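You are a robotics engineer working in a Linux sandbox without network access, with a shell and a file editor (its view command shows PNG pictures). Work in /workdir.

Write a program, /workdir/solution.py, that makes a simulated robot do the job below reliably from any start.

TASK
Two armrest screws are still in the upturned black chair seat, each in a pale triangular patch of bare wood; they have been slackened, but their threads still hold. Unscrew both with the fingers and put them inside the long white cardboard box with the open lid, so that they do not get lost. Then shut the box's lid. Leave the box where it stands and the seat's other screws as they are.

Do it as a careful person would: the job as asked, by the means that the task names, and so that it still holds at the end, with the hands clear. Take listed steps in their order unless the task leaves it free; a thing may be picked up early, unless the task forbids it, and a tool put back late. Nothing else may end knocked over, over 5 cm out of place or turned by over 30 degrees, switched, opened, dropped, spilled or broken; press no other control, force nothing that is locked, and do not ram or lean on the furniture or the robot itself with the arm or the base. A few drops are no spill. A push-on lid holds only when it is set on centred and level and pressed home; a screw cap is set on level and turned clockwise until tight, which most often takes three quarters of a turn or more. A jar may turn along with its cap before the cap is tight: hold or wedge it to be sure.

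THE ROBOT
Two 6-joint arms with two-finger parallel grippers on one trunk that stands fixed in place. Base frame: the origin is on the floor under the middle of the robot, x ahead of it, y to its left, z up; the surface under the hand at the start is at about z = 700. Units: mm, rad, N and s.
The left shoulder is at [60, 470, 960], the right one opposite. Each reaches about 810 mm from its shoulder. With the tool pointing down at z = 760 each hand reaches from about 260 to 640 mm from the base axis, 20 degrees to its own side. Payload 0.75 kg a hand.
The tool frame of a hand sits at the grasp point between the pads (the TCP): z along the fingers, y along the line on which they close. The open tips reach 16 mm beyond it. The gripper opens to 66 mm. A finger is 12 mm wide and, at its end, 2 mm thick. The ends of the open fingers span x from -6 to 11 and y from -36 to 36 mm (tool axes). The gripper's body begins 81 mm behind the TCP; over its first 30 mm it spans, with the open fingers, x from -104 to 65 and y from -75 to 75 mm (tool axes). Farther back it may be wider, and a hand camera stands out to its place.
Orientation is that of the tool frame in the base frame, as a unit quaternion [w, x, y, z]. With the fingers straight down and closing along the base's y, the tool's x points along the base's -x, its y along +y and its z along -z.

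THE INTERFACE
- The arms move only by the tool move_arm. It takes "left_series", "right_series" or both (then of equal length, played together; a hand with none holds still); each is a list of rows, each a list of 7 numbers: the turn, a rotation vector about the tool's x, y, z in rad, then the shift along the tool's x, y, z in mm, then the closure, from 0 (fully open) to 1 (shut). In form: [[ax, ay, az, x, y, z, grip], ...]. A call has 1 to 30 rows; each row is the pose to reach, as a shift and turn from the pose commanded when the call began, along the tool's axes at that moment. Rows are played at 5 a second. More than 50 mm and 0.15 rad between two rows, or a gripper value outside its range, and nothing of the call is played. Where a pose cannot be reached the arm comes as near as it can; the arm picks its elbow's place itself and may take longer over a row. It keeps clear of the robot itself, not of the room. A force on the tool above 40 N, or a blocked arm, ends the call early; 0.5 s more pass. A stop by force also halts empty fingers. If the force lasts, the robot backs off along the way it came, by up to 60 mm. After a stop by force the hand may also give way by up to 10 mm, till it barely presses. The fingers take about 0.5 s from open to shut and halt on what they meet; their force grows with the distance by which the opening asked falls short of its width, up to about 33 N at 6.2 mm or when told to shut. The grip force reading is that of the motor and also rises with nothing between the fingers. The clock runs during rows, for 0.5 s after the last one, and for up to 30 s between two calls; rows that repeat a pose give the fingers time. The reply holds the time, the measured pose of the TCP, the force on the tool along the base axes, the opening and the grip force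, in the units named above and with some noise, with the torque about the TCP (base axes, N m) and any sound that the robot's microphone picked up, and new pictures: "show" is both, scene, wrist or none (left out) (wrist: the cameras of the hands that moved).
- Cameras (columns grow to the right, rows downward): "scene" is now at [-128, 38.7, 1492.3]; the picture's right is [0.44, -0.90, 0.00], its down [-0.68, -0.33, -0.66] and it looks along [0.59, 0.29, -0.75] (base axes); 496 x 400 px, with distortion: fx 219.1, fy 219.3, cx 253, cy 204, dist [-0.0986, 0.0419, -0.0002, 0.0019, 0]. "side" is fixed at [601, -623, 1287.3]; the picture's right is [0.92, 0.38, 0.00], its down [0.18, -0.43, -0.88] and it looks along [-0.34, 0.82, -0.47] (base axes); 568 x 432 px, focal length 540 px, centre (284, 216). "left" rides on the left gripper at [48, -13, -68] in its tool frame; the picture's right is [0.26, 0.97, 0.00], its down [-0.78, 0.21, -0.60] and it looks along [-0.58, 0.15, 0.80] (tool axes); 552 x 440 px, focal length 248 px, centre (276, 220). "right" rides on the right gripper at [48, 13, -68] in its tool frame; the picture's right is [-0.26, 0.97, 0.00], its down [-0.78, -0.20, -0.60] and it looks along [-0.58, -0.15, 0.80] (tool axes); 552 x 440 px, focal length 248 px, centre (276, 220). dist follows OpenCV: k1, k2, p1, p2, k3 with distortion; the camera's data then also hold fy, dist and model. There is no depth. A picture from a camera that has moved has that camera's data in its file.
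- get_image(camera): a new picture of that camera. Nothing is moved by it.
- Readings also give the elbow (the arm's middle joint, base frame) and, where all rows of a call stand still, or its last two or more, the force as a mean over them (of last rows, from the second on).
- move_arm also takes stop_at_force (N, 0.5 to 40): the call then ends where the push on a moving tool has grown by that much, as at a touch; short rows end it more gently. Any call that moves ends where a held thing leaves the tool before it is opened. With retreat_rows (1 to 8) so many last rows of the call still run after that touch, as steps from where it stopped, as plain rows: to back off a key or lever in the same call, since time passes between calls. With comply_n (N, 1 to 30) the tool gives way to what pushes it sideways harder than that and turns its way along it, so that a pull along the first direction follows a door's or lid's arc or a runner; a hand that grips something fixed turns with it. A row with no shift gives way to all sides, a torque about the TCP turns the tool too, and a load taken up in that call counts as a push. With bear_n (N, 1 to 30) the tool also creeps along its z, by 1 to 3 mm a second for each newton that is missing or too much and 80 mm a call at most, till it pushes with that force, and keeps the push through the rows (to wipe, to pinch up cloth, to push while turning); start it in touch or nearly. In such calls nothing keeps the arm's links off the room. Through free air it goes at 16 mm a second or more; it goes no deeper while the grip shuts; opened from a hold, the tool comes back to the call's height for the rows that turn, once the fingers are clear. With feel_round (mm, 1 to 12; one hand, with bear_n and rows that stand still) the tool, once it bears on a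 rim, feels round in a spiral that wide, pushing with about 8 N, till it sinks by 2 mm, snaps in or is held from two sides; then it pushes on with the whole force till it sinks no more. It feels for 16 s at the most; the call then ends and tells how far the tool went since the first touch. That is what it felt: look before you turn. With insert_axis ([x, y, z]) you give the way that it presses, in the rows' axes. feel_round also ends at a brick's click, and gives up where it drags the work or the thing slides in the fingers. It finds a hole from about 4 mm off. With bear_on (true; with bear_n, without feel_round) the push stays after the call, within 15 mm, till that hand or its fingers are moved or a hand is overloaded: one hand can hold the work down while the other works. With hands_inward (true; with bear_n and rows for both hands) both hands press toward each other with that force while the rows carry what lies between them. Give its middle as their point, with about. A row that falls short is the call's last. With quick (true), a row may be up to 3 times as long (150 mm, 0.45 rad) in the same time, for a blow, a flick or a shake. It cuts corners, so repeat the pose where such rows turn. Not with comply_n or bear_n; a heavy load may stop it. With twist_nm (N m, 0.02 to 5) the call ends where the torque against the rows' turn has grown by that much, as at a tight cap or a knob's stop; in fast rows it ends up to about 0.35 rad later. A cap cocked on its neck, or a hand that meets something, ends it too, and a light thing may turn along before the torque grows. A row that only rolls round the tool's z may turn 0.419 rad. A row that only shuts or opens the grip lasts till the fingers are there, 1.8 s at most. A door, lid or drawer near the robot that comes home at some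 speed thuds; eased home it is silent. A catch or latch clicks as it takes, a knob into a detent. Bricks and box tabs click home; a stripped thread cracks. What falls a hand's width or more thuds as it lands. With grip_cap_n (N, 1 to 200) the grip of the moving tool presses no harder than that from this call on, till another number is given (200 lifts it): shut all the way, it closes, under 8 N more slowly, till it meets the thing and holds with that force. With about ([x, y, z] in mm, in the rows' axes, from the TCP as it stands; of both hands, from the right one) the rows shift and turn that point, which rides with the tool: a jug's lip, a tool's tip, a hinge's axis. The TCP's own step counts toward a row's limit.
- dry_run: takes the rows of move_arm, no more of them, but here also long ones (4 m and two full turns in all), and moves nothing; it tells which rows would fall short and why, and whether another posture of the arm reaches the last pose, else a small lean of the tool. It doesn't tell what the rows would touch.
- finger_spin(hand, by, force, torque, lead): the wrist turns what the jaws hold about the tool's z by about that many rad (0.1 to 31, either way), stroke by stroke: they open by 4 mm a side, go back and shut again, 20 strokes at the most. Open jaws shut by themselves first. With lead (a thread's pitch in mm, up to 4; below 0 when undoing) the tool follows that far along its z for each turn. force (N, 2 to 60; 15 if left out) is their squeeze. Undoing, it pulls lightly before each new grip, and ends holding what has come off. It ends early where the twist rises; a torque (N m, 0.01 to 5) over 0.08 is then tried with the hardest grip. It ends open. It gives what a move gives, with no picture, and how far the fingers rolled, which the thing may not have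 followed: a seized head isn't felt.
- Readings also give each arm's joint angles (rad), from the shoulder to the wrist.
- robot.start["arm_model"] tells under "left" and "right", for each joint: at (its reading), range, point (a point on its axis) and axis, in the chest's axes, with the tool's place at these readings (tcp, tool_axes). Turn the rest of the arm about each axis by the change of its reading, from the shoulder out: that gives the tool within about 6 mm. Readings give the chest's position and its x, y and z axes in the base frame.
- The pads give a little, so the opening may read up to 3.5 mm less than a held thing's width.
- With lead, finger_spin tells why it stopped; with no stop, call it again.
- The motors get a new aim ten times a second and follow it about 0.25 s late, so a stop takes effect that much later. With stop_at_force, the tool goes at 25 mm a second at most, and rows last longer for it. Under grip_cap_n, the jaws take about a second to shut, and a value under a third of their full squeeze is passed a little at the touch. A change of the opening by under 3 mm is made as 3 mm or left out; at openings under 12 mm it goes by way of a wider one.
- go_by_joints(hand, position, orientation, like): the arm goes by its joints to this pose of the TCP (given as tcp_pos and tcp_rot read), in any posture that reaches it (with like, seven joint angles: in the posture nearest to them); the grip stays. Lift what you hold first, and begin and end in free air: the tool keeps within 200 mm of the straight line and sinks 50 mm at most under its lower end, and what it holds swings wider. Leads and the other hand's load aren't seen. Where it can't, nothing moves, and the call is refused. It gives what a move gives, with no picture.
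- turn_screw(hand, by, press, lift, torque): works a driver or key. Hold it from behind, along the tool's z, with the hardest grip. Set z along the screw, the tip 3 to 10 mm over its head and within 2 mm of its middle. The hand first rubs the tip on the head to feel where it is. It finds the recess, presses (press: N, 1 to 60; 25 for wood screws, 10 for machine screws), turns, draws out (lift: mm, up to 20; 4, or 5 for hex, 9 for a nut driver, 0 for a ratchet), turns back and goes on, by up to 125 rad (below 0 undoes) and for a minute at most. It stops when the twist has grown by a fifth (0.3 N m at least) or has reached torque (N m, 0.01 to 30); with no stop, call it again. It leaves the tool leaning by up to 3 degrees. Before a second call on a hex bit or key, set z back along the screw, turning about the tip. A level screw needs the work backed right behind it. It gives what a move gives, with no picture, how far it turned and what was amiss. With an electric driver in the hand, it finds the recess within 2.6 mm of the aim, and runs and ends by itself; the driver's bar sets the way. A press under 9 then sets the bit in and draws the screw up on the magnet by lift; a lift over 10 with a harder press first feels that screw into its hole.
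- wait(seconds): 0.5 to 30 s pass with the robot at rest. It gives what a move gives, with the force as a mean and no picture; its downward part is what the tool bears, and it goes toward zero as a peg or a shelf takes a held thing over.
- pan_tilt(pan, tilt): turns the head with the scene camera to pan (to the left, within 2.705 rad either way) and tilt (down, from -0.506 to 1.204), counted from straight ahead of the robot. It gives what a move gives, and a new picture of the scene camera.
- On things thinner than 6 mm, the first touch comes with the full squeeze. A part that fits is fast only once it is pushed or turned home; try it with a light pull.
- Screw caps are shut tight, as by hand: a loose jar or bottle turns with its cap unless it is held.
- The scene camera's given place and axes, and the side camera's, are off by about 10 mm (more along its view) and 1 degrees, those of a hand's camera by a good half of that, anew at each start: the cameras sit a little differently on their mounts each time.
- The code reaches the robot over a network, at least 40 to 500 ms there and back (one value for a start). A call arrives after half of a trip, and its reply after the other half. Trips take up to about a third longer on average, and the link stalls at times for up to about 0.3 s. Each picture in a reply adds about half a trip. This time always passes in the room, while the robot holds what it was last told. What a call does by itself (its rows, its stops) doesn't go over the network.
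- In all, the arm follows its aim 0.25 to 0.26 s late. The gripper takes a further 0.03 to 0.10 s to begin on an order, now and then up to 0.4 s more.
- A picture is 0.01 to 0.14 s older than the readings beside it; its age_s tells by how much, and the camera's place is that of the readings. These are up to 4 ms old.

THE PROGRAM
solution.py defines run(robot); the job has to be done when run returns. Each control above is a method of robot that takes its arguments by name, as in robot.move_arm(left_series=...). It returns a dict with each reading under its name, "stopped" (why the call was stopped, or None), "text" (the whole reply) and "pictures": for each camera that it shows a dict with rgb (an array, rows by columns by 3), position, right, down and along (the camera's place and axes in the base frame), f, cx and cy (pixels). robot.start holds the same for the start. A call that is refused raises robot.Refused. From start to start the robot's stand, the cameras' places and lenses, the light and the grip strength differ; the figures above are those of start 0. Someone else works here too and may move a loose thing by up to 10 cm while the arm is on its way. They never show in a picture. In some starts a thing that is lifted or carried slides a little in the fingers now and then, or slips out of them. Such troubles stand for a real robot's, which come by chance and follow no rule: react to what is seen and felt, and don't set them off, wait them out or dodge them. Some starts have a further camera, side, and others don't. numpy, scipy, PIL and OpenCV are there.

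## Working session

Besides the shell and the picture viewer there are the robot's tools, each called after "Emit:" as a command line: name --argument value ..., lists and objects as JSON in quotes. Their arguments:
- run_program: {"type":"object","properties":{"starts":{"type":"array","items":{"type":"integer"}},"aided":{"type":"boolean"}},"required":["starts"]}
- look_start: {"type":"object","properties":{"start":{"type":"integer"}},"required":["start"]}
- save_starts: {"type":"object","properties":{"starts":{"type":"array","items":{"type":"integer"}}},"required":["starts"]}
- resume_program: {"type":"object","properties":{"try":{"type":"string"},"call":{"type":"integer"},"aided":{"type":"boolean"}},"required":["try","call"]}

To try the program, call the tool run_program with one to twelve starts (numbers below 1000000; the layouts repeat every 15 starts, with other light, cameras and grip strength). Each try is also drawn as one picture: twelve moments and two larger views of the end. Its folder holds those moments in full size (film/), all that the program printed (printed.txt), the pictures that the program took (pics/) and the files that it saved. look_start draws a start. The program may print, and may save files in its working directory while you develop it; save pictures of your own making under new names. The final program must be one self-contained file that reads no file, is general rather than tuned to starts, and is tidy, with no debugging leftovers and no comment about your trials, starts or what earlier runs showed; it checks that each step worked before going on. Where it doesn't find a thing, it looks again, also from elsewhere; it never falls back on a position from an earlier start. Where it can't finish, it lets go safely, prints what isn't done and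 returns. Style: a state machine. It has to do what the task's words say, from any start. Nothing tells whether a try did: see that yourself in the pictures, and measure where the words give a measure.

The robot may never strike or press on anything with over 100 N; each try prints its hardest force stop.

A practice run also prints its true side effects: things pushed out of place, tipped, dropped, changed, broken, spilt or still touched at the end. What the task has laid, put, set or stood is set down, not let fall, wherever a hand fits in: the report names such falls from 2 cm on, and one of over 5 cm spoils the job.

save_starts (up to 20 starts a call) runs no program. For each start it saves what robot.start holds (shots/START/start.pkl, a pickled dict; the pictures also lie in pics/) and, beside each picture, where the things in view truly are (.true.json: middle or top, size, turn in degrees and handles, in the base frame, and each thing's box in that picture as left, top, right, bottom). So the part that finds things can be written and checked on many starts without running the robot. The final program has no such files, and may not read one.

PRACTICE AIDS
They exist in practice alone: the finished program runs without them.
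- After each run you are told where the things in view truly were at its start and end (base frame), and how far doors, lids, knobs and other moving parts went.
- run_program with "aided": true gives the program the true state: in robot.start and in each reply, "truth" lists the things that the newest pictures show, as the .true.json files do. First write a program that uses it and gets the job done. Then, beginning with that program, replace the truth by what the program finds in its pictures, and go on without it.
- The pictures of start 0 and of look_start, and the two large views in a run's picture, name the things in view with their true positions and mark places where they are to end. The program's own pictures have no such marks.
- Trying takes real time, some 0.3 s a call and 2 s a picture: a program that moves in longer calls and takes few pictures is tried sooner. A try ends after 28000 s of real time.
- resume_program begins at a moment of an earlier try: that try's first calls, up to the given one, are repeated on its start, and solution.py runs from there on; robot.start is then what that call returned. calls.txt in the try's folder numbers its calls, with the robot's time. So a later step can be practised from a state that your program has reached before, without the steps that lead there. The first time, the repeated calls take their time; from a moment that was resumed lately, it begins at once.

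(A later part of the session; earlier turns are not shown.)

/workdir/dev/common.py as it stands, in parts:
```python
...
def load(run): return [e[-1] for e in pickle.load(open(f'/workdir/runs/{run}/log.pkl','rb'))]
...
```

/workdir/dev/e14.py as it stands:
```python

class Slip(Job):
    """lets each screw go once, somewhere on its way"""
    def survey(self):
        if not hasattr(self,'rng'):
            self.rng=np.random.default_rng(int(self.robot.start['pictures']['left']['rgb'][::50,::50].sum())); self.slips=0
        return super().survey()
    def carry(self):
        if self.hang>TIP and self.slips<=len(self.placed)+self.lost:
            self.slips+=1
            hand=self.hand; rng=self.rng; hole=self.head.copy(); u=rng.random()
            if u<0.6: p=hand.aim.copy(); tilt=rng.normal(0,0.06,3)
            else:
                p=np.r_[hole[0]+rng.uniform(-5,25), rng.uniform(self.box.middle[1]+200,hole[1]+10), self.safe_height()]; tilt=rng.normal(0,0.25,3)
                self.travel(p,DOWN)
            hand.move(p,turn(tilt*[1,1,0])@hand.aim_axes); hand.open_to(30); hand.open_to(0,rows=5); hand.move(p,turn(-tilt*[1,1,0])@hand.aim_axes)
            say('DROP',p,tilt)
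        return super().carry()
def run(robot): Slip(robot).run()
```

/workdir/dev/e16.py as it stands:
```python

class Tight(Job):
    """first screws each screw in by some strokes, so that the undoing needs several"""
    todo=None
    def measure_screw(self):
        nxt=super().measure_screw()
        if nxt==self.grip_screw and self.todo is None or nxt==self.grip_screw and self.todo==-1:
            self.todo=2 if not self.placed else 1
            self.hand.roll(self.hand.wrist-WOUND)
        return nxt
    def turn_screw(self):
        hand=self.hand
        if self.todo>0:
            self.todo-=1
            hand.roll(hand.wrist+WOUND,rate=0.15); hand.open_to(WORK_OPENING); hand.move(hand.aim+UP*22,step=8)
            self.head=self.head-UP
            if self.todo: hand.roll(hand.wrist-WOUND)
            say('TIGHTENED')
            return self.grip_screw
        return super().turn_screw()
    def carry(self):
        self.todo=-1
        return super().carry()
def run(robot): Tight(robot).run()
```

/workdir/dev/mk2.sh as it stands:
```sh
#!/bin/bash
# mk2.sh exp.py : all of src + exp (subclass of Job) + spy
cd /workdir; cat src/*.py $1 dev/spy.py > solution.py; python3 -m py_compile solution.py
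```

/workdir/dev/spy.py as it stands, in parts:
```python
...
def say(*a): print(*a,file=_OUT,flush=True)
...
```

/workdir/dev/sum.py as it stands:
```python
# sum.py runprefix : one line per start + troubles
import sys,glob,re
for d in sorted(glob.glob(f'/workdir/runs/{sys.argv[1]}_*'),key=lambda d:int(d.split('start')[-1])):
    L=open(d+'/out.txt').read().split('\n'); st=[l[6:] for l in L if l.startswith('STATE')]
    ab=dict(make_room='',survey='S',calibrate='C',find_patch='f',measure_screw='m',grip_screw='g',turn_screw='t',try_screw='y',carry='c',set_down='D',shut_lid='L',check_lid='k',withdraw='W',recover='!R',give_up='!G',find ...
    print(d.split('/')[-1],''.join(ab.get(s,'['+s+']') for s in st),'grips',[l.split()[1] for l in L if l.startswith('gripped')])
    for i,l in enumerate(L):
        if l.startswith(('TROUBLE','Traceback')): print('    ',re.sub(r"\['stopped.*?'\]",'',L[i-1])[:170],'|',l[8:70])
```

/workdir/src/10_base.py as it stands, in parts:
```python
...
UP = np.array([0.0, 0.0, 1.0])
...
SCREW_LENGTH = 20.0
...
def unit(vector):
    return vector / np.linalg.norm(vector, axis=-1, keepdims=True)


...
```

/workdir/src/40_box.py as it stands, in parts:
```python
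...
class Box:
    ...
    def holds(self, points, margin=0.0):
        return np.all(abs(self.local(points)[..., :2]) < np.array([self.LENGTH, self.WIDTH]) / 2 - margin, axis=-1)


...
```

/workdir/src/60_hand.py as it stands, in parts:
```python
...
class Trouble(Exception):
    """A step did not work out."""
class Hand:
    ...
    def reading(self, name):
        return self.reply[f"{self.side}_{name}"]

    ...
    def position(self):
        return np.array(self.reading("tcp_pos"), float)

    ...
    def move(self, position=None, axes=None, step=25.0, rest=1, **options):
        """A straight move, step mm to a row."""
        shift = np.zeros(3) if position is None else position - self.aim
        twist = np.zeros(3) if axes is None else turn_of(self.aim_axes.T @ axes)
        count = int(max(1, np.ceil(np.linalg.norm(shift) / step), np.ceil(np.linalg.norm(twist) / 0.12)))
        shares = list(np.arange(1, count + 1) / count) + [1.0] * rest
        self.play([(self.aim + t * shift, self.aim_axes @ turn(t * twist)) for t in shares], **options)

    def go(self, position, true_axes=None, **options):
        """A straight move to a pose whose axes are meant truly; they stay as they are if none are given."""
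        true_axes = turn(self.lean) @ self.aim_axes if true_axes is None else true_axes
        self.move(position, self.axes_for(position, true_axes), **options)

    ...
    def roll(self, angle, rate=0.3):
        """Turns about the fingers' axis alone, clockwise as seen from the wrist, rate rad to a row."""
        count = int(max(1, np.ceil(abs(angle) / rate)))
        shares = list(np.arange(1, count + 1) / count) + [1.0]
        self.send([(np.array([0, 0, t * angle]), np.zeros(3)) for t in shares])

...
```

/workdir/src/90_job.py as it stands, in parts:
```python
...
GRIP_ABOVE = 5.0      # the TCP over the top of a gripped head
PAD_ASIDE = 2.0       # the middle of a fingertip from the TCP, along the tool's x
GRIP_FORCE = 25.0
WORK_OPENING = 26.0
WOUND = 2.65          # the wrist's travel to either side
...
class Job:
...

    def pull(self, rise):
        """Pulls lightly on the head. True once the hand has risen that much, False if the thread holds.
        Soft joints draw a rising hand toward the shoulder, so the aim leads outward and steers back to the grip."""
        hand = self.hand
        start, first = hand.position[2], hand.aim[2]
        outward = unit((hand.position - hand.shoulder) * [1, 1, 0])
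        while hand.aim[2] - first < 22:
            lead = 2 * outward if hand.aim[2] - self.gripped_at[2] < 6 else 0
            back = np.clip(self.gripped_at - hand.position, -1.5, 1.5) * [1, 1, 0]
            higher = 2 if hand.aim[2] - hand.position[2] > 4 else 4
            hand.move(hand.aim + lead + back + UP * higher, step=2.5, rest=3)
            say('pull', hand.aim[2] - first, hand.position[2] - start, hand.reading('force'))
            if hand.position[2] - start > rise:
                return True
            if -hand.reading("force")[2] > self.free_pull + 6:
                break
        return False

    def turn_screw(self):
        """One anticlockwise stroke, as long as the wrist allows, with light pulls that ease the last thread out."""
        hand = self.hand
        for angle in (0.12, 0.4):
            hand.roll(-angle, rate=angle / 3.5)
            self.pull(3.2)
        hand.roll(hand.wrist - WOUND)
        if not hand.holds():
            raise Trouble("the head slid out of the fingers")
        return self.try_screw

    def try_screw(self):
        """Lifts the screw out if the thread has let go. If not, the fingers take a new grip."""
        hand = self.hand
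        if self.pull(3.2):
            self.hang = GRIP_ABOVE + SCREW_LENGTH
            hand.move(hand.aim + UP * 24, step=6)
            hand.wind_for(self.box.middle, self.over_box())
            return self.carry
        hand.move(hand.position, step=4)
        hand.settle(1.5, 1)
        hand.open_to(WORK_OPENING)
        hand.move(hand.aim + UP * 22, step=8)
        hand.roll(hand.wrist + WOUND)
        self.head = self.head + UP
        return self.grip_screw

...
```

Emit:
run_program --starts '[0,1,2]' --aided true

```text
start 0: the program ran to its end; ended at 373 s after 220 calls; force stops 0; side effects: none; picture: runs/031_start0/film.png
truly, at the start (base frame, mm): chair seat middle [463.0, 246.0, 728.0], turned -90.0 degrees; long white box lid middle [350.0, 29.0, 814.0], turned to 150.0 degrees (shut 0.0, open 150.0); armrest screw middle [287.0, 195.0, 762.0], turned -90.0 degrees; armrest screw middle [287.0, 310.0, 762.0], turned -90.0 degrees; plate screw middle [393.0, 160.0, 750.0], turned -90.0 degrees; plate screw middle [393.0, 365.0, 750.0], turned -90.0 degrees; long white box middle [350.0, -80.0, 742.0], turned 0.0 degrees; plate screw middle [535.0, 160.0, 750.0], turned -90.0 degrees; plate screw middle [535.0, 365.0, 750.0], turned -90.0 degrees
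truly, at the end (base frame, mm): chair seat middle [463.0, 246.0, 728.0], turned -90.0 degrees; long white box lid middle [350.0, -82.0, 785.0], turned to -0.0 degrees (shut 0.0, open 150.0); corner screw middle [299.0, 77.0, 750.0], turned -90.0 degrees; plate screw middle [535.0, 160.0, 750.0], turned -90.0 degrees; plate screw middle [535.0, 365.0, 750.0], turned -90.0 degrees; armrest screw middle [265.0, -78.0, 714.0], turned -72.0 degrees
truly, parts that move: long white box lid turns from 0 (shut) to 150 (open) degrees: 150 at the start, -0 to 150 on the way, -0 at the end; tilt lock lever slides from 0 (shut) to 20 (open) mm: 0 at the start, 0 to 0 on the way, 0 at the end
turn_screw: the rows must be a list of 1 to 30 entries
turn_screw: the rows must be a list of 1 to 30 entries

start 1: the program ran to its end; ended at 371 s after 225 calls; force stops 0; side effects: none; picture: runs/031_start1/film.png
truly, at the start (base frame, mm): chair seat middle [513.0, 346.0, 728.0], turned -90.0 degrees; long white box lid middle [400.0, 129.0, 814.0], turned to 150.0 degrees (shut 0.0, open 150.0); long white box middle [400.0, 20.0, 742.0], turned 0.0 degrees; armrest screw middle [337.0, 295.0, 762.0], turned -90.0 degrees; plate screw middle [443.0, 260.0, 750.0], turned -90.0 degrees; armrest screw middle [337.0, 410.0, 762.0], turned -90.0 degrees
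truly, at the end (base frame, mm): chair seat middle [512.0, 346.0, 728.0], turned -90.0 degrees; long white box lid middle [400.0, 18.0, 785.0], turned to -0.0 degrees (shut 0.0, open 150.0); corner screw middle [349.0, 176.0, 750.0], turned -90.0 degrees; long white box middle [400.0, 20.0, 742.0], turned 0.0 degrees
truly, parts that move: long white box lid turns from 0 (shut) to 150 (open) degrees: 150 at the start, -0 to 150 on the way, -0 at the end; tilt lock lever slides from 0 (shut) to 20 (open) mm: 0 at the start, 0 to 0 on the way, 0 at the end
turn_screw: the rows must be a list of 1 to 30 entries
turn_screw: the rows must be a list of 1 to 30 entries

start 2: the program ran to its end; ended at 352 s after 215 calls; force stops 0; side effects: none; picture: runs/031_start2/film.png
truly, at the start (base frame, mm): chair seat middle [513.0, 296.0, 728.0], turned -90.0 degrees; long white box lid middle [400.0, 79.0, 814.0], turned to 150.0 degrees (shut 0.0, open 150.0); long white box middle [400.0, -30.0, 742.0], turned 0.0 degrees; corner screw middle [350.0, 126.0, 750.0], turned -90.0 degrees; armrest screw middle [337.0, 245.0, 762.0], turned -90.0 degrees; armrest screw middle [337.0, 360.0, 762.0], turned -90.0 degrees; plate screw middle [443.0, 210.0, 750.0], turned -90.0 degrees; plate screw middle [443.0, 415.0, 750.0], turned -90.0 degrees; plate screw middle [585.0, 210.0, 750.0], turned -90.0 degrees; plate screw middle [585.0, 415.0, 750.0], turned -90.0 degrees
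truly, at the end (base frame, mm): chair seat middle [513.0, 296.0, 728.0], turned -90.0 degrees; long white box lid middle [400.0, -32.0, 785.0], turned to -0.0 degrees (shut 0.0, open 150.0); plate screw middle [443.0, 415.0, 750.0], turned -90.0 degrees; corner screw middle [350.0, 126.0, 750.0], turned -90.0 degrees; plate screw middle [585.0, 210.0, 750.0], turned -90.0 degrees; plate screw middle [585.0, 415.0, 750.0], turned -90.0 degrees
truly, parts that move: long white box lid turns from 0 (shut) to 150 (open) degrees: 150 at the start, -0 to 150 on the way, -0 at the end; tilt lock lever slides from 0 (shut) to 20 (open) mm: 0 at the start, 0 to 0 on the way, 0 at the end
turn_screw: the rows must be a list of 1 to 30 entries
turn_screw: the rows must be a list of 1 to 30 entries
```

```bash
cd /workdir && sed -i 's/rate=0.15/rate=0.25/' dev/e16.py && dev/mk2.sh dev/e16.py
```

```text
(no output)
```

Emit:
run_program --starts '[0,1,2]' --aided true

```text
start 0: the program ran to its end; ended at 439 s after 249 calls; force stops 0; side effects: none; picture: runs/032_start0/film.png
truly, at the start (base frame, mm): chair seat middle [463.0, 246.0, 728.0], turned -90.0 degrees; long white box lid middle [350.0, 29.0, 814.0], turned to 150.0 degrees (shut 0.0, open 150.0); armrest screw middle [287.0, 195.0, 762.0], turned -90.0 degrees; armrest screw middle [287.0, 310.0, 762.0], turned -90.0 degrees; plate screw middle [393.0, 160.0, 750.0], turned -90.0 degrees; plate screw middle [393.0, 365.0, 750.0], turned -90.0 degrees; long white box middle [350.0, -80.0, 742.0], turned 0.0 degrees; plate screw middle [535.0, 160.0, 750.0], turned -90.0 degrees; plate screw middle [535.0, 365.0, 750.0], turned -90.0 degrees
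truly, at the end (base frame, mm): chair seat middle [461.0, 247.0, 728.0], turned -90.0 degrees; long white box lid middle [350.0, -82.0, 785.0], turned to -0.0 degrees (shut 0.0, open 150.0); corner screw middle [297.0, 79.0, 750.0], turned -90.0 degrees; plate screw middle [533.0, 161.0, 750.0], turned -90.0 degrees; plate screw middle [534.0, 366.0, 750.0], turned -90.0 degrees; long white box middle [350.0, -80.0, 742.0], turned 0.0 degrees; armrest screw middle [264.0, -78.0, 714.0], turned -13.0 degrees
truly, parts that move: long white box lid turns from 0 (shut) to 150 (open) degrees: 150 at the start, -0 to 150 on the way, -0 at the end; tilt lock lever slides from 0 (shut) to 20 (open) mm: 0 at the start, 0 to 0 on the way, 0 at the end
turn_screw: stopped in row 3 (left hand): the held thing left the tool; the commanded pose is now the measured one

start 1: the program ran to its end; ended at 343 s after 191 calls; force stops 0; side effects: none; picture: runs/032_start1/film.png
truly, at the start (base frame, mm): chair seat middle [513.0, 346.0, 728.0], turned -90.0 degrees; long white box lid middle [400.0, 129.0, 814.0], turned to 150.0 degrees (shut 0.0, open 150.0); long white box middle [400.0, 20.0, 742.0], turned 0.0 degrees; armrest screw middle [337.0, 295.0, 762.0], turned -90.0 degrees; plate screw middle [443.0, 260.0, 750.0], turned -90.0 degrees; armrest screw middle [337.0, 410.0, 762.0], turned -90.0 degrees
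truly, at the end (base frame, mm): chair seat middle [507.0, 347.0, 728.0], turned -90.0 degrees; long white box lid middle [400.0, 18.0, 785.0], turned to -0.0 degrees (shut 0.0, open 150.0); corner screw middle [344.0, 178.0, 750.0], turned -90.0 degrees; plate screw middle [437.0, 262.0, 750.0], turned -90.0 degrees; long white box middle [400.0, 20.0, 742.0], turned 0.0 degrees
truly, parts that move: long white box lid turns from 0 (shut) to 150 (open) degrees: 150 at the start, -0 to 150 on the way, -0 at the end; tilt lock lever slides from 0 (shut) to 20 (open) mm: 0 at the start, 0 to 0 on the way, 0 at the end

start 2: the program ran to its end; ended at 332 s after 186 calls; force stops 0; side effects: none; picture: runs/032_start2/film.png
truly, at the start (base frame, mm): chair seat middle [513.0, 296.0, 728.0], turned -90.0 degrees; long white box lid middle [400.0, 79.0, 814.0], turned to 150.0 degrees (shut 0.0, open 150.0); long white box middle [400.0, -30.0, 742.0], turned 0.0 degrees; corner screw middle [350.0, 126.0, 750.0], turned -90.0 degrees; armrest screw middle [337.0, 245.0, 762.0], turned -90.0 degrees; armrest screw middle [337.0, 360.0, 762.0], turned -90.0 degrees; plate screw middle [443.0, 210.0, 750.0], turned -90.0 degrees; plate screw middle [443.0, 415.0, 750.0], turned -90.0 degrees; plate screw middle [585.0, 210.0, 750.0], turned -90.0 degrees; plate screw middle [585.0, 415.0, 750.0], turned -90.0 degrees
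truly, at the end (base frame, mm): chair seat middle [512.0, 297.0, 728.0], turned -90.0 degrees; long white box lid middle [400.0, -32.0, 785.0], turned to -0.0 degrees (shut 0.0, open 150.0); plate screw middle [443.0, 416.0, 750.0], turned -90.0 degrees; corner screw middle [348.0, 128.0, 750.0], turned -90.0 degrees; plate screw middle [584.0, 210.0, 750.0], turned -90.0 degrees; plate screw middle [585.0, 415.0, 750.0], turned -90.0 degrees
truly, parts that move: long white box lid turns from 0 (shut) to 150 (open) degrees: 150 at the start, -0 to 150 on the way, -0 at the end; tilt lock lever slides from 0 (shut) to 20 (open) mm: 0 at the start, 0 to 0 on the way, 0 at the end
```

```bash
cd /workdir && python3 dev/sum.py 032; python3 - <<'E'
import pickle,glob,re,numpy as np
for d in sorted(glob.glob('/workdir/runs/032_*')):
    L=pickle.load(open(d+'/log.pkl','rb')); print(d)
    T=[ [t['centre'] for t in r['truth'] if t['name']=='armrest screw'] for n,k,r in L if 'truth' in r]
    print([t for t in T if len(t)==2][-1])
E
grep -n -B14 -A12 TROUBLE runs/032_start0/out.txt | cut -c1-170; awk '/TIGHTENED/{n++} n==2' runs/032_start1/out.txt | sed -n '/STATE turn_screw/,/STATE carry/p' | grep -vE "settle|look|cross" | head -50 | cut -c1-150
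```

```text
032_start0 SCfmgtgtgtygtycDbfmgtgt!RfmgtycDbLkW grips ['11.1', '10.9', '11.1', '10.9', '10.9', '11.1', '12.6']
       #175 307s move<pull<turn_screw l [289.9, 199.2, 787.9] F[-1  1 -1] w0.0 f16 q-2.15   | stopped in row 3 (left hand): the held thing left the tool; th
032_start1 SCfmgtgtgtygtycDbfmgtgtycDbLkW grips ['12.5', '10.9', '11.2', '11.2', '12.5', '11.2']
032_start2 SCfmgtgtgtygtycDbfmgtgtycDbLkW grips ['12.5', '11.0', '11.0', '11.0', '12.2', '11.0']
/workdir/runs/032_start0
[[264.0, -78.0, 714.0], [296.0, -75.0, 714.0]]
/workdir/runs/032_start1
[[346.0, 17.0, 714.0], [375.0, 14.0, 714.0]]
/workdir/runs/032_start2
[[321.0, -31.0, 714.0], [349.0, -32.0, 714.0]]
256-  #168 297s move<pull<turn_screw l [287.8, 200.2, 778.2] F[ -3   5 -13] w10.9 f22 q-2.54  
257-pull 12.0 2.7000000000000455 [-2.8, 5.0, -13.2]
258-  #169 298s move<pull<turn_screw l [287.6, 200.3, 779.0] F[ -3   2 -15] w10.9 f21 q-2.54  
259-pull 14.0 3.5 [-2.7, 2.3, -15.2]
260-  #170 300s roll<turn_screw<turn_screw l [287.8, 200.3, 779.5] F[ -3   3 -12] w11.1 f22 q-2.15  
261-  #171 301s move<pull<turn_screw l [287.7, 200.2, 780.2] F[ -4   3 -14] w11.1 f22 q-2.15  
262-pull 2.0 0.7000000000000455 [-4.2, 3.4, -14.0]
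263-  #172 303s move<pull<turn_screw l [287.8, 200.2, 780.9] F[ -4   4 -13] w11.1 f22 q-2.15  
264-pull 4.0 1.3999999999999773 [-4.2, 3.9, -13.4]
265-  #173 304s move<pull<turn_screw l [287.9, 200.2, 781.2] F[  0  -1 -17] w11.1 f22 q-2.15  
266-pull 6.0 1.7000000000000455 [-0.1, -0.9, -17.2]
267-  #174 306s move<pull<turn_screw l [288.2, 200.0, 782.4] F[  0  -1 -17] w11.1 f22 q-2.15  
268-pull 8.0 2.8999999999999773 [-0.5, -0.6, -16.6]
269-  #175 307s move<pull<turn_screw l [289.9, 199.2, 787.9] F[-1  1 -1] w0.0 f16 q-2.15 ['stopped in row 3 (left hand): the held thing left the tool; the commanded pose 
270:TROUBLE stopped in row 3 (left hand): the held thing left the tool; the commanded pose is now the measured one
271-STATE recover
272-  #176 309s move<recover l [289.9, 199.2, 787.9] F[-1  0  0] w0.0 f16 q-2.15  
273-  #177 310s move<open_to<recover l [290.4, 199.6, 787.9] F[1 0 2] w26.0 f0 q-2.15  
274-  #178 312s move<go<back_off l [284.7, 201.3, 826.1] F[  0   0 -11] w26.0 f0 q-2.15  
275-STATE find_patch
276-  #179 314s move<open_to<find_patch l [285.0, 200.7, 827.0] F[  2   0 -11] w39.9 f0 q-2.15  
277-  #180 315s move<go<travel l [286.6, 198.9, 892.8] F[ -1   1 -10] w39.9 f0 q-2.16  
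278-  #181 318s roll<wind_for<travel l [287.1, 198.4, 897.3] F[ 0 -1 -7] w39.9 f0 q0.85  
279-  #182 319s move<go<travel l [283.8, 203.6, 899.1] F[ 11 -14  -2] w39.9 f0 q0.93  
280-  #183 321s move<go<travel l [283.7, 203.8, 899.1] F[ 10 -13  -1] w39.9 f0 q0.93  
281-  #184 322s move<look<find_patch l [283.6, 204.0, 899.1] F[  9 -12  -2] w39.9 f0 q0.93  
282-patches [array([284.7, 206.2, 756.2]), array([293.2, 317.5, 756.2])]
STATE turn_screw
  #58 104s roll<turn_screw<turn_screw l [334.7, 412.8, 775.6] F[2 1 2] w10.9 f21 q-2.53  
  #59 105s move<pull<turn_screw l [334.6, 412.6, 775.7] F[  1   0 -13] w10.9 f21 q-2.53  
pull 4.0 0.10000000000002274 [1.0, -0.3, -13.0]
  #60 107s move<pull<turn_screw l [333.2, 412.4, 776.3] F[  1  -1 -18] w10.9 f21 q-2.53  screw[(335, 410, 761, 0)] seat[(511, 346, 728, 0)]
pull 8.0 0.6999999999999318 [1.4, -0.9, -18.5]
  #61 109s roll<turn_screw<turn_screw l [333.3, 412.1, 777.2] F[ -2  -1 -17] w11.2 f22 q-2.13  
  #62 110s move<pull<turn_screw l [333.4, 412.1, 777.8] F[ -1  -2 -18] w11.2 f22 q-2.13  screw[(335, 410, 762, 0)] seat[(511, 346, 729, 0)]
pull 2.0 0.599999999999909 [-1.0, -2.0, -17.7]
  #63 114s roll<turn_screw<turn_screw l [333.4, 412.6, 778.5] F[  6  -1 -11] w11.2 f22 q2.66  screw[(335, 410, 761, 0)] seat[(511, 346, 728, 0)]
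STATE try_screw
  #64 116s move<pull<try_screw l [333.3, 412.6, 778.6] F[  5  -2 -18] w11.2 f22 q2.66  
pull 2.0 0.10000000000002274 [5.3, -1.5, -17.5]
  #65 117s move<try_screw l [333.4, 413.1, 778.4] F[ 7 -2  7] w11.2 f21 q2.65  
  #66 119s move<open_to<try_screw l [333.4, 412.5, 778.5] F[-1 -1  0] w26.1 f0 q2.64  
  #67 121s move<try_screw l [328.6, 413.3, 794.5] F[  4  -1 -11] w26.1 f0 q2.66  
  #68 125s roll<try_screw l [328.8, 413.8, 795.8] F[-2  0 -9] w26.1 f0 q-2.63  
STATE grip_screw
  #69 126s move<go<grip_screw l [333.0, 413.3, 796.2] F[-7  1  5] w26.1 f0 q-2.64  
  #72 131s move<go<grip_screw l [335.6, 411.6, 779.9] F[2 1 6] w26.1 f0 q-2.65  
  #77 138s move<open_to<grip_screw l [332.7, 412.9, 776.5] F[2 0 0] w11.2 f21 q-2.65  
gripped 11.2 0.8234194256419313
STATE turn_screw
  #78 140s roll<turn_screw<turn_screw l [332.9, 412.7, 776.4] F[-5  0  0] w10.9 f22 q-2.55  
  #79 141s move<pull<turn_screw l [332.9, 412.7, 776.9] F[-3  0 -8] w10.9 f22 q-2.54  screw[(335, 410, 762, 0)]
pull 4.0 0.5 [-2.9, 0.1, -7.6]
  #80 143s move<pull<turn_screw l [333.1, 412.7, 778.3] F[ -1  -1 -12] w10.9 f22 q-2.54  screw[(335, 410, 763, 0)] seat[(511, 346, 729, 0)]
pull 8.0 1.8999999999999773 [-1.2, -1.3, -11.7]
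  #81 145s move<pull<turn_screw l [333.2, 412.8, 778.7] F[  5  -1 -20] w11.2 f22 q-2.53  
pull 10.0 2.300000000000068 [4.9, -1.0, -19.5]
  #82 146s roll<turn_screw<turn_screw l [333.2, 412.6, 778.8] F[  7  -3 -19] w11.2 f23 q-2.14  
  #83 148s move<pull<turn_screw l [333.1, 413.0, 779.0] F[ 13  -4 -25] w11.2 f22 q-2.14  
pull 2.0 0.20000000000004547 [13.1, -4.4, -24.7]
  #84 152s roll<turn_screw<turn_screw l [332.7, 414.2, 783.0] F[  2   0 -10] w11.2 f22 q2.66  screw[(334, 412, 766, 2)] seat[(509, 347, 728, 0)]
STATE try_screw
  #85 153s move<pull<try_screw l [331.8, 413.3, 784.7] F[  2   0 -11] w11.2 f22 q2.67  screw[(333, 411, 767, 2)]
pull 2.0 1.7000000000000455 [2.2, -0.1, -10.9]
  #86 155s move<pull<try_screw l [331.7, 413.0, 787.0] F[ -1   0 -12] w11.2 f22 q2.67  screw[(333, 411, 769, 2)]
pull 4.0 4.0 [-0.6, 0.5, -11.7]
  #87 156s move<try_screw l [331.3, 413.4, 808.8] F[  1   1 -12] w11.2 f23 q2.68  screw[(332, 411, 792, 2)]
  #88 159s roll<wind_for<try_screw l [333.8, 412.5, 810.9] F[ 2 -1 -9] w11.2 f22 q0.87  screw[(335, 410, 794, 1)]
STATE carry
STATE turn_screw
  #134 239s roll<turn_screw l [332.7, 303.0, 777.5] F[ 8 -5  1] w10.9 f33 q-2.64  screw[(333, 296, 761, 0)]
  #135 241s move<open_to<turn_screw l [332.4, 303.1, 777.6] F[-3  2 -1] w25.7 f0 q-2.63  
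  #136 243s move<turn_screw l [329.0, 304.9, 793.7] F[  3   0 -10] w25.7 f0 q-2.64  
```

```bash
cd /workdir && python3 - <<'E'
import glob,re,numpy as np
for runs in (('027','028','029','030'),('032',)):
  ex=[];fp=[]
  for run in runs:
    for d in sorted(glob.glob(f'/workdir/runs/{run}_*')):
        free=None;cur=[]
        for l in open(d+'/out.txt'):
            if l.startswith('free pull'):
                if cur: ex.append(max(cur))
                free=float(l.split()[-1]); fp.append(free); cur=[]
            if l.startswith('pull'): cur.append(-float(l.split(',')[-1].strip(' ]\n'))-free)
        if cur: ex.append(max(cur))
  print(np.round(sorted(ex),1)); print('free',min(fp),max(fp))
E
```

```text
[-0.9 -0.7 -0.7 -0.5 -0.4 -0.4 -0.4 -0.3 -0.3 -0.3 -0.3 -0.2 -0.2 -0.2
 -0.1 -0.1 -0.1 -0.1  0.   0.1  0.2  0.2  0.2  0.2  0.2  0.2  0.3  0.3
  0.3  0.4  0.4  0.4  0.4  0.4  0.5  0.5  0.5  0.5  0.6  0.6  0.7  0.7
  0.7  0.7  0.7  0.8  0.9  0.9  1.   1.1  1.1  1.2  1.2  1.2  1.3  1.3
  1.3  1.4  1.4  1.4  1.5  1.5  1.6  1.6  1.9  2.1  2.4  3.7]
free 6.5 12.5
[ 5.7  6.8  7.1  7.2 10.3 12.6 13.3]
free 10.1 12.3
```

```bash
cd /workdir && python3 - <<'E'
p='/workdir/src/90_job.py'; s=open(p).read()
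old=s[s.index('    def pull(self, rise):'):s.index("            self.hang = GRIP_ABOVE + SCREW_LENGTH")]
new='''    def pull(self, rise):
        """Pulls lightly on the head. True once the hand is that far above its grip, False if the thread holds.
        Soft joints draw a rising hand toward the shoulder, so the aim leads outward and steers back to the grip."""
        hand = self.hand
        outward = unit((hand.position - hand.shoulder) * [1, 1, 0])
        while hand.position[2] - self.gripped_at[2] < rise:
            raised = hand.aim[2] - self.gripped_at[2]
            if raised > rise + 18 or -hand.reading("force")[2] > self.free_pull + 6:
                return False
            lead = 2 * outward if raised < 6 else 0
            back = np.clip(self.gripped_at - hand.position, -1.5, 1.5) * [1, 1, 0]
            higher = 2 if hand.aim[2] - hand.position[2] > 4 else 4
            hand.move(hand.aim + lead + back + UP * higher, step=2.5, rest=3)
            say('pull', raised, hand.position[2] - self.gripped_at[2], hand.reading('force'))
        return True

    def turn_screw(self):
        """One anticlockwise stroke, as long as the wrist allows, with light pulls that ease the last thread out."""
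        hand = self.hand
        for angle, rise in ((0.12, CLEAR_OF_HOLE / 2), (0.4, CLEAR_OF_HOLE)):
            hand.roll(-angle, rate=angle / 3.5)
            self.pull(rise)
        hand.roll(hand.wrist - WOUND)
        if not hand.holds():
            raise Trouble("the head slid out of the fingers")
        return self.try_screw

    def try_screw(self):
        """Lifts the screw out if the thread has let go. If not, the fingers take a new grip."""
        hand = self.hand
        if self.pull(CLEAR_OF_HOLE):
'''
s=s.replace(old,new)
s=s.replace('''GRIP_FORCE = 25.0
''','''CLEAR_OF_HOLE = 7.0   # a screw that has risen this far is out of its thread
GRIP_FORCE = 25.0
''')
s=s.replace("hand.move(hand.aim + UP * 24, step=6)","hand.move(hand.aim + UP * 28, step=5)")
open(p,'w').write(s)
E
dev/mk2.sh dev/e14.py
```

```text
(no output)
```

Emit:
run_program --starts '[0,4,5,6,7,18,38,45]' --aided true

```text
start 0: the program ran to its end; ended at 347 s after 201 calls; force stops 0; side effects: none; picture: runs/033_start0/film.png
truly, at the start (base frame, mm): chair seat middle [463.0, 246.0, 728.0], turned -90.0 degrees; long white box lid middle [350.0, 29.0, 814.0], turned to 150.0 degrees (shut 0.0, open 150.0); armrest screw middle [287.0, 195.0, 762.0], turned -90.0 degrees; armrest screw middle [287.0, 310.0, 762.0], turned -90.0 degrees; plate screw middle [393.0, 160.0, 750.0], turned -90.0 degrees; plate screw middle [393.0, 365.0, 750.0], turned -90.0 degrees; long white box middle [350.0, -80.0, 742.0], turned 0.0 degrees; plate screw middle [535.0, 160.0, 750.0], turned -90.0 degrees; plate screw middle [535.0, 365.0, 750.0], turned -90.0 degrees
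truly, at the end (base frame, mm): chair seat middle [462.0, 246.0, 728.0], turned -90.0 degrees; long white box lid middle [350.0, -84.0, 785.0], turned to -0.0 degrees (shut 0.0, open 150.0); corner screw middle [299.0, 76.0, 750.0], turned -90.0 degrees; plate screw middle [534.0, 160.0, 750.0], turned -90.0 degrees; plate screw middle [534.0, 365.0, 750.0], turned -90.0 degrees; long white box middle [350.0, -82.0, 742.0], turned 0.0 degrees
truly, parts that move: long white box lid turns from 0 (shut) to 150 (open) degrees: 150 at the start, -0 to 150 on the way, -0 at the end; tilt lock lever slides from 0 (shut) to 20 (open) mm: 0 at the start, 0 to 0 on the way, 0 at the end
carry: the screw has slipped out
carry: stopped in row 12 (left hand): the held thing left the tool; the commanded pose is now the measured one
carry: the screw has slipped out

start 4: the program ran to its end; ended at 755 s after 416 calls; force stops 0; side effects: none; picture: runs/033_start4/film.png
truly, at the start (base frame, mm): chair seat middle [512.0, 346.0, 728.0], turned -90.0 degrees; long white box lid middle [400.0, 129.0, 814.0], turned to 150.0 degrees (shut 0.0, open 150.0); long white box middle [400.0, 20.0, 742.0], turned 0.0 degrees; armrest screw middle [337.0, 410.0, 762.0], turned -90.0 degrees; armrest screw middle [337.0, 295.0, 762.0], turned -90.0 degrees; plate screw middle [443.0, 465.0, 750.0], turned -90.0 degrees; plate screw middle [443.0, 260.0, 750.0], turned -90.0 degrees; plate screw middle [585.0, 465.0, 750.0], turned -90.0 degrees; plate screw middle [585.0, 260.0, 750.0], turned -90.0 degrees
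truly, at the end (base frame, mm): chair seat middle [512.0, 346.0, 728.0], turned -90.0 degrees; long white box lid middle [400.0, 18.0, 785.0], turned to -0.0 degrees (shut 0.0, open 150.0); plate screw middle [443.0, 465.0, 750.0], turned -90.0 degrees; plate screw middle [442.0, 260.0, 750.0], turned -90.0 degrees; corner screw middle [349.0, 176.0, 750.0], turned -90.0 degrees; plate screw middle [584.0, 260.0, 750.0], turned -90.0 degrees
truly, parts that move: long white box lid turns from 0 (shut) to 150 (open) degrees: 150 at the start, -0 to 150 on the way, -0 at the end; tilt lock lever slides from 0 (shut) to 20 (open) mm: 0 at the start, 0 to 0 on the way, 0 at the end
carry: the screw has slipped out
carry: the screw has slipped out
set_down: stopped in row 7 (left hand): the held thing left the tool; the commanded pose is now the measured one
pick_up: the fingers missed the fallen screw
pick_up: the fingers missed the fallen screw
pick_up: the fingers missed the fallen screw
pick_up: the fingers missed the fallen screw
pick_up: the fingers missed the fallen screw
A screw has slipped out of the fingers and could not be taken up again.
Not done: 1 of the 2 armrest screws not seen in the box.

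start 5: the program ran to its end; ended at 370 s after 216 calls; force stops 0; side effects: none; picture: runs/033_start5/film.png
truly, at the start (base frame, mm): chair seat middle [512.0, 296.0, 728.0], turned -90.0 degrees; long white box lid middle [400.0, 79.0, 814.0], turned to 150.0 degrees (shut 0.0, open 150.0); long white box middle [400.0, -30.0, 742.0], turned 0.0 degrees; armrest screw middle [337.0, 245.0, 762.0], turned -90.0 degrees; corner screw middle [350.0, 126.0, 750.0], turned -90.0 degrees; plate screw middle [443.0, 210.0, 750.0], turned -90.0 degrees; armrest screw middle [337.0, 360.0, 762.0], turned -90.0 degrees; plate screw middle [443.0, 415.0, 750.0], turned -90.0 degrees; plate screw middle [585.0, 210.0, 750.0], turned -90.0 degrees; plate screw middle [585.0, 415.0, 750.0], turned -90.0 degrees
truly, at the end (base frame, mm): chair seat middle [512.0, 296.0, 728.0], turned -90.0 degrees; long white box lid middle [400.0, -32.0, 785.0], turned to -0.0 degrees (shut 0.0, open 150.0); corner screw middle [349.0, 126.0, 750.0], turned -90.0 degrees; plate screw middle [442.0, 415.0, 750.0], turned -90.0 degrees; plate screw middle [584.0, 210.0, 750.0], turned -90.0 degrees; long white box middle [400.0, -30.0, 742.0], turned 0.0 degrees; plate screw middle [584.0, 415.0, 750.0], turned -90.0 degrees; armrest screw middle [348.0, -37.0, 714.0], turned 70.0 degrees; armrest screw middle [314.0, -35.0, 709.0], turned 92.0 degrees
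truly, parts that move: long white box lid turns from 0 (shut) to 150 (open) degrees: 150 at the start, -0 to 150 on the way, -0 at the end; tilt lock lever slides from 0 (shut) to 20 (open) mm: 0 at the start, 0 to 0 on the way, 0 at the end
carry: the screw has slipped out
carry: the screw has slipped out

start 6: the program ran to its end; ended at 378 s after 223 calls; force stops 0; side effects: none; picture: runs/033_start6/film.png
truly, at the start (base frame, mm): chair seat middle [463.0, 246.0, 728.0], turned -90.0 degrees; long white box lid middle [350.0, 29.0, 814.0], turned to 150.0 degrees (shut 0.0, open 150.0); plate screw middle [393.0, 160.0, 750.0], turned -90.0 degrees; armrest screw middle [287.0, 195.0, 762.0], turned -90.0 degrees; armrest screw middle [287.0, 310.0, 762.0], turned -90.0 degrees; plate screw middle [535.0, 160.0, 750.0], turned -90.0 degrees; plate screw middle [393.0, 365.0, 750.0], turned -90.0 degrees; long white box middle [350.0, -80.0, 742.0], turned 0.0 degrees
truly, at the end (base frame, mm): chair seat middle [462.0, 246.0, 728.0], turned -90.0 degrees; long white box lid middle [349.0, -91.0, 785.0], turned to -0.0 degrees (shut 0.0, open 150.0); corner screw middle [299.0, 76.0, 750.0], turned -90.0 degrees; plate screw middle [392.0, 365.0, 750.0], turned -90.0 degrees; long white box middle [349.0, -89.0, 742.0], turned 1.0 degrees
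truly, parts that move: long white box lid turns from 0 (shut) to 150 (open) degrees: 150 at the start, -0 to 150 on the way, -0 at the end; tilt lock lever slides from 0 (shut) to 20 (open) mm: 0 at the start, 0 to 0 on the way, 0 at the end
carry: the screw has slipped out
carry: the screw has slipped out

start 7: the program ran to its end; ended at 350 s after 195 calls; force stops 0; side effects: none; picture: runs/033_start7/film.png
truly, at the start (base frame, mm): chair seat middle [512.0, 346.0, 728.0], turned -90.0 degrees; long white box lid middle [400.0, 129.0, 814.0], turned to 150.0 degrees (shut 0.0, open 150.0); long white box middle [400.0, 20.0, 742.0], turned 0.0 degrees; plate screw middle [443.0, 465.0, 750.0], turned -90.0 degrees; armrest screw middle [337.0, 410.0, 762.0], turned -90.0 degrees; plate screw middle [443.0, 260.0, 750.0], turned -90.0 degrees; plate screw middle [585.0, 465.0, 750.0], turned -90.0 degrees; plate screw middle [585.0, 260.0, 750.0], turned -90.0 degrees
truly, at the end (base frame, mm): chair seat middle [513.0, 346.0, 728.0], turned -90.0 degrees; long white box lid middle [400.0, 18.0, 785.0], turned to -0.0 degrees (shut 0.0, open 150.0); plate screw middle [443.0, 465.0, 750.0], turned -90.0 degrees; plate screw middle [585.0, 260.0, 750.0], turned -90.0 degrees; corner screw middle [350.0, 176.0, 750.0], turned -90.0 degrees
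truly, parts that move: long white box lid turns from 0 (shut) to 150 (open) degrees: 150 at the start, -0 to 150 on the way, -0 at the end; tilt lock lever slides from 0 (shut) to 20 (open) mm: 0 at the start, 0 to 0 on the way, 0 at the end
carry: the screw has slipped out
carry: stopped in row 15 (left hand): the held thing left the tool; the commanded pose is now the measured one
carry: the screw has slipped out

start 18: the program ran to its end; ended at 360 s after 217 calls; force stops 0; side effects: none; picture: runs/033_start18/film.png
truly, at the start (base frame, mm): chair seat middle [463.0, 246.0, 728.0], turned -90.0 degrees; long white box lid middle [350.0, 29.0, 814.0], turned to 150.0 degrees (shut 0.0, open 150.0); plate screw middle [393.0, 365.0, 750.0], turned -90.0 degrees; plate screw middle [393.0, 160.0, 750.0], turned -90.0 degrees; long white box middle [350.0, -80.0, 742.0], turned 0.0 degrees; plate screw middle [535.0, 365.0, 750.0], turned -90.0 degrees; plate screw middle [535.0, 160.0, 750.0], turned -90.0 degrees
truly, at the end (base frame, mm): chair seat middle [462.0, 246.0, 728.0], turned -90.0 degrees; long white box lid middle [350.0, -85.0, 785.0], turned to -0.0 degrees (shut 0.0, open 150.0); plate screw middle [392.0, 160.0, 750.0], turned -90.0 degrees; plate screw middle [392.0, 365.0, 750.0], turned -90.0 degrees; corner screw middle [299.0, 76.0, 750.0], turned -90.0 degrees; long white box middle [350.0, -83.0, 742.0], turned 0.0 degrees
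truly, parts that move: long white box lid turns from 0 (shut) to 150 (open) degrees: 150 at the start, -0 to 150 on the way, -0 at the end; tilt lock lever slides from 0 (shut) to 20 (open) mm: 0 at the start, 0 to 0 on the way, 0 at the end
carry: the screw has slipped out
carry: the screw has slipped out

start 38: the program ran to its end; ended at 403 s after 206 calls; force stops 0; side effects: arm screw was dropped, not set down; picture: runs/033_start38/film.png
truly, at the start (base frame, mm): chair seat middle [513.0, 296.0, 728.0], turned -90.0 degrees; long white box lid middle [400.0, 79.0, 814.0], turned to 150.0 degrees (shut 0.0, open 150.0); armrest screw middle [337.0, 245.0, 762.0], turned -90.0 degrees; armrest screw middle [337.0, 360.0, 762.0], turned -90.0 degrees; long white box middle [400.0, -30.0, 742.0], turned 0.0 degrees; plate screw middle [443.0, 210.0, 750.0], turned -90.0 degrees; corner screw middle [350.0, 126.0, 750.0], turned -90.0 degrees; plate screw middle [443.0, 415.0, 750.0], turned -90.0 degrees; plate screw middle [585.0, 210.0, 750.0], turned -90.0 degrees
truly, at the end (base frame, mm): chair seat middle [513.0, 296.0, 728.0], turned -90.0 degrees; long white box lid middle [400.0, -32.0, 785.0], turned to -0.0 degrees (shut 0.0, open 150.0); corner screw middle [350.0, 126.0, 750.0], turned -90.0 degrees; plate screw middle [443.0, 415.0, 750.0], turned -90.0 degrees
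truly, parts that move: long white box lid turns from 0 (shut) to 150 (open) degrees: 150 at the start, -0 to 150 on the way, -0 at the end; tilt lock lever slides from 0 (shut) to 20 (open) mm: 0 at the start, 0 to 0 on the way, 0 at the end
carry: the screw has slipped out
set_down: stopped in row 9 (left hand): the held thing left the tool; the commanded pose is now the measured one
carry: the screw has slipped out

start 45: the program ran to its end; ended at 505 s after 326 calls; force stops 0; side effects: none; picture: runs/033_start45/film.png
truly, at the start (base frame, mm): chair seat middle [463.0, 246.0, 728.0], turned -90.0 degrees; long white box lid middle [350.0, 29.0, 814.0], turned to 150.0 degrees (shut 0.0, open 150.0); armrest screw middle [287.0, 195.0, 762.0], turned -90.0 degrees; plate screw middle [393.0, 160.0, 750.0], turned -90.0 degrees; long white box middle [350.0, -80.0, 742.0], turned 0.0 degrees; corner screw middle [300.0, 76.0, 750.0], turned -90.0 degrees; armrest screw middle [287.0, 310.0, 762.0], turned -90.0 degrees; plate screw middle [393.0, 365.0, 750.0], turned -90.0 degrees; plate screw middle [535.0, 160.0, 750.0], turned -90.0 degrees
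truly, at the end (base frame, mm): chair seat middle [462.0, 246.0, 728.0], turned -90.0 degrees; long white box lid middle [349.0, -4.0, 839.0], turned to 113.9 degrees (shut 0.0, open 150.0); plate screw middle [392.0, 160.0, 750.0], turned -90.0 degrees; plate screw middle [393.0, 365.0, 750.0], turned -90.0 degrees; plate screw middle [534.0, 160.0, 750.0], turned -90.0 degrees; armrest screw middle [256.0, -105.0, 709.0], turned 18.0 degrees; long white box middle [350.0, -85.0, 742.0], turned 1.0 degrees
truly, parts that move: long white box lid turns from 0 (shut) to 150 (open) degrees: 150 at the start, 113.9 to 150 on the way, 113.9 at the end; tilt lock lever slides from 0 (shut) to 20 (open) mm: 0 at the start, 0 to 0 on the way, 0 at the end
carry: the screw has slipped out
carry: the screw has slipped out
check_lid: the box is not where it was
check_lid: the box is not where it was
check_lid: the box is not where it was
check_lid: the box is not where it was
check_lid: the box is not where it was
check_lid: the box is not where it was
Giving up at the step 'survey'.
Not done: the lid is not shut.
```

```bash
cd /workdir && python3 dev/sum.py 033 | grep -v "^  "; for s in 45 6 7; do echo == $s; grep -B3 -A12 -m1 "STATE shut_lid" runs/033_start$s/out.txt | cut -c1-200; grep "^box" runs/033_start$s/out.txt | head -8| cut -c1-120; done
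```

```text
033_start0 SCfmgtyc!Rb?SPc!Rbfmgtyc!Rb?SPcDbLkW grips ['11.1', '11.1']
033_start4 SCfmgtyc!Rb?SPcDbfmgtyc!Rb?SPcD!Rb?SP!Rb?SP!Rb?SP!Rb?SP!Rb?SP?SP!Rb?Smp[write_off]kLkW grips ['12.8', '12.4']
033_start5 SCfmgtyc!Rb?SPcDbfmgtyc!Rb?SPcDbLkW grips ['12.6', '11.8']
033_start6 SCfmgtyc!Rb?SPcDbfmgtyc!Rb?SPcDbLkW grips ['10.9', '10.9']
033_start7 SCfmgtyc!Rb?SPc!Rbfmgtyc!Rb?SPcDbLkW grips ['12.6', '12.2']
033_start18 SCfmgtyc!Rb?SPcDbfmgtyc!Rb?SPcDbLkW grips ['11.4', '11.0']
033_start38 SCfmgtyc!Rb?SPcD!Rbfmgtyc!Rb?SPcDbLkW grips ['12.5', '11.0']
033_start45 SCfmgtyc!Rb?SPcDbfmgtyc!Rb?SPcDbLk!RSk!RSk!RSk!RSk!RSk!R!GW grips ['11.5', '11.2']
== 45
box (array([354. , -77.7, 781.9]), array([ -0., 150.]), array([-2.6,  1.9,  0. ]))
spot strength 0.106
spot in box [-96.1 -20.1 -72. ]
STATE shut_lid
  #200 311s move<open_to<shut_lid l [273.6, -31.5, 908.1] F[ 3 -8 -4] w39.0 f0 q1.19  
  #201 315s move<go<travel l [338.5, 155.8, 907.8] F[ 12 -11  -2] w39.0 f0 q1.76  
  #202 316s move<go<travel l [339.0, 155.6, 905.4] F[ 7 -5  4] w39.0 f0 q1.73  
  #203 317s settle<shut_lid l [337.6, 158.3, 901.4] F[-3  2 -6] w39.0 f0 q1.72  
  #204 320s move<go<shut_lid l [338.1, 107.9, 833.4] F[-8 10  6] w39.0 f0 q1.61  
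  #205 326s shut_lid l [339.0, -87.6, 866.2] F[-10  20   2] w39.0 f0 q2.38  screw[(256, -105, 709, 76), (254, -77, 709, 76)] box[(350, -85, 742, 0)] lid[(349, -4, 839, 113.9)]
  #206 328s move<go<shut_lid l [339.3, -57.6, 895.9] F[ 12 -20  -4] w39.0 f0 q2.36  screw[(254, -77, 709, 76), (256, -105, 709, 76)]
STATE check_lid
  #207 328s move<go<travel l [337.6, -55.8, 925.9] F[  0   0 -10] w39.0 f0 q2.40  
  #208 332s move<go<travel l [277.4, -31.8, 952.9] F[-11  29  -8] w39.0 f0 q1.18  
  #209 333s move<go<travel l [277.3, -31.8, 952.9] F[-10  27  -6] w39.0 f0 q1.18  
  #210 334s move<look<view_box l [277.3, -31.9, 952.9] F[-11  27  -6] w39.0 f0 q1.18  
box (array([353.7, -77.4, 781.6]), array([ -0.1, 150. ]), array([-2.6,  1.7,  0. ]))
box (array([354.1, -78. , 782.1]), array([  0., 150.]), array([-2.7,  1.9,  0. ]))
box (array([354. , -77.7, 782.1]), array([ -0.1, 150. ]), array([-2.6,  1.9,  0. ]))
box (array([353.8, -77.7, 781.7]), array([ -0.1, 150. ]), array([-2.5,  1.9,  0. ]))
box (array([353.9, -77.7, 781.8]), array([ -0.1, 150. ]), array([-2.6,  1.8,  0. ]))
box (array([353.7, -77.1, 781.7]), array([ -0.1, 150. ]), array([-2.4,  2. ,  0. ]))
box (array([354. , -77.7, 781.9]), array([ -0., 150.]), array([-2.6,  1.9,  0. ]))
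box None
== 6
box (array([349.3, -84.7, 785.8]), array([ -2.7, 150. ]), array([-1.7,  2.2,  0. ]))
spot strength 0.157
spot in box [-81.9 -12.9 -72. ]
STATE shut_lid
  #210 348s move<open_to<shut_lid l [270.2, -34.0, 905.3] F[  5 -13  -3] w40.2 f0 q1.15  
  #211 352s move<go<travel l [342.3, 151.1, 902.7] F[12 -9 -2] w40.2 f0 q1.68  
  #212 353s move<go<travel l [343.1, 150.2, 901.5] F[ 8 -6  4] w40.2 f0 q1.65  
  #213 355s settle<shut_lid l [343.2, 151.2, 898.3] F[ 6 -5 -3] w40.2 f0 q1.65  
  #214 357s move<go<shut_lid l [339.2, 102.0, 831.7] F[-8 10  5] w40.2 f0 q1.55  
  #215 364s shut_lid l [332.2, -93.1, 863.1] F[-11  19   2] w40.2 f0 q2.32 ['heard: thud'] screw[(270, -104, 709, 76), (254, -77, 709, 76)] box[(349, -89, 742, 0)] lid[(349, -91, 785, -0.0)]
  #216 365s move<go<shut_lid l [332.7, -63.5, 895.1] F[ 11 -20  -4] w40.2 f0 q2.31  
STATE check_lid
  #217 366s move<go<travel l [331.3, -60.8, 924.3] F[-1  2 -8] w40.2 f0 q2.35  screw[(254, -77, 709, 76), (270, -104, 709, 76)]
  #218 370s move<go<travel l [273.0, -33.8, 948.7] F[-6 17 -3] w40.2 f0 q1.15  
  #219 372s move<go<travel l [273.0, -33.8, 948.7] F[-6 16 -4] w40.2 f0 q1.15  
  #220 372s move<look<view_box l [272.9, -33.9, 948.6] F[-5 15 -3] w40.2 f0 q1.15  screw[(270, -104, 709, 76)]
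box (array([349.6, -84.9, 785.6]), array([ -2.8, 150. ]), array([-1.6,  2.2,  0. ]))
box (array([349.3, -85.1, 786.2]), array([ -2.6, 150. ]), array([-1.8,  2.2,  0. ]))
box (array([349.4, -86.1, 786.3]), array([ -2.6, 150. ]), array([-2.3,  2.1,  0. ]))
box (array([349.4, -84.9, 785.9]), array([ -2.6, 150. ]), array([-1.7,  2.2,  0. ]))
box (array([349.2, -84.8, 786.1]), array([ -2.7, 150. ]), array([-1.6,  2.2,  0. ]))
box (array([349.1, -85.4, 786. ]), array([ -2.7, 150. ]), array([-2. ,  2.2,  0. ]))
box (array([349.3, -84.7, 785.8]), array([ -2.7, 150. ]), array([-1.7,  2.2,  0. ]))
box (array([349.3, -91.9, 787. ]), array([-0.9,  0. ]), array([-1.,  2.,  0.]))
== 7
box (array([404.6,  29.6, 786.6]), array([  3.6, 150. ]), array([-0.1, -2.4,  0. ]))
spot strength 0.132
spot in box [-43.8   3.  -72. ]
STATE shut_lid
  #182 318s move<open_to<shut_lid l [323.4, 73.4, 905.0] F[  9 -14  -1] w40.0 f0 q1.02  
  #183 321s move<go<travel l [373.6, 262.0, 899.2] F[12 -4 -3] w40.0 f0 q1.43  
  #184 323s move<go<travel l [374.9, 262.2, 896.7] F[ 6 -2  3] w40.0 f0 q1.40  
  #185 324s settle<shut_lid l [375.1, 262.3, 894.8] F[ 0 -1 -1] w40.0 f0 q1.40  
  #186 327s move<go<shut_lid l [376.8, 212.6, 823.2] F[-8  6  4] w40.0 f0 q1.26  
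  #187 333s shut_lid l [390.5, 20.0, 858.1] F[-10  12   3] w40.0 f0 q1.99 ['heard: thud'] screw[(358, 23, 709, 76), (318, 60, 709, 76)] lid[(400, 18, 785, -0.0)]
  #188 335s move<go<shut_lid l [387.9, 49.3, 893.0] F[ 13 -12  -4] w40.0 f0 q2.00  
STATE check_lid
  #189 336s move<go<travel l [386.3, 52.2, 923.7] F[ 0  0 -8] w40.0 f0 q2.07  
  #190 340s move<go<travel l [326.5, 70.4, 941.4] F[ 1 -2  2] w40.0 f0 q1.03  screw[(318, 60, 709, 76), (358, 23, 709, 76)]
  #191 341s move<go<travel l [326.3, 70.5, 941.2] F[ 1 -1  0] w40.0 f0 q1.03  
  #192 342s move<look<view_box l [326.2, 70.5, 941.1] F[1 0 2] w40.0 f0 q1.03  screw[(318, 60, 709, 76)]
box (array([404.5,  29.1, 786.5]), array([  3.6, 150. ]), array([-0. , -2.4,  0. ]))
box (array([404.8,  30.1, 786.5]), array([  3.7, 150. ]), array([ 0. , -2.4,  0. ]))
box (array([404.4,  30. , 786.5]), array([  3.7, 150. ]), array([-0.1, -2.5,  0. ]))
box (array([404.9,  29.6, 786.7]), array([  3.7, 150. ]), array([-0.1, -2.6,  0. ]))
box (array([404.4,  30.7, 786.5]), array([  3.6, 150. ]), array([ 0.3, -2.4,  0. ]))
box (array([404.6,  29.6, 786.6]), array([  3.6, 150. ]), array([-0.1, -2.4,  0. ]))
box (array([404.9,  31.2, 788.2]), array([3.5, 0. ]), array([ 0.9, -2.7,  0. ]))
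```

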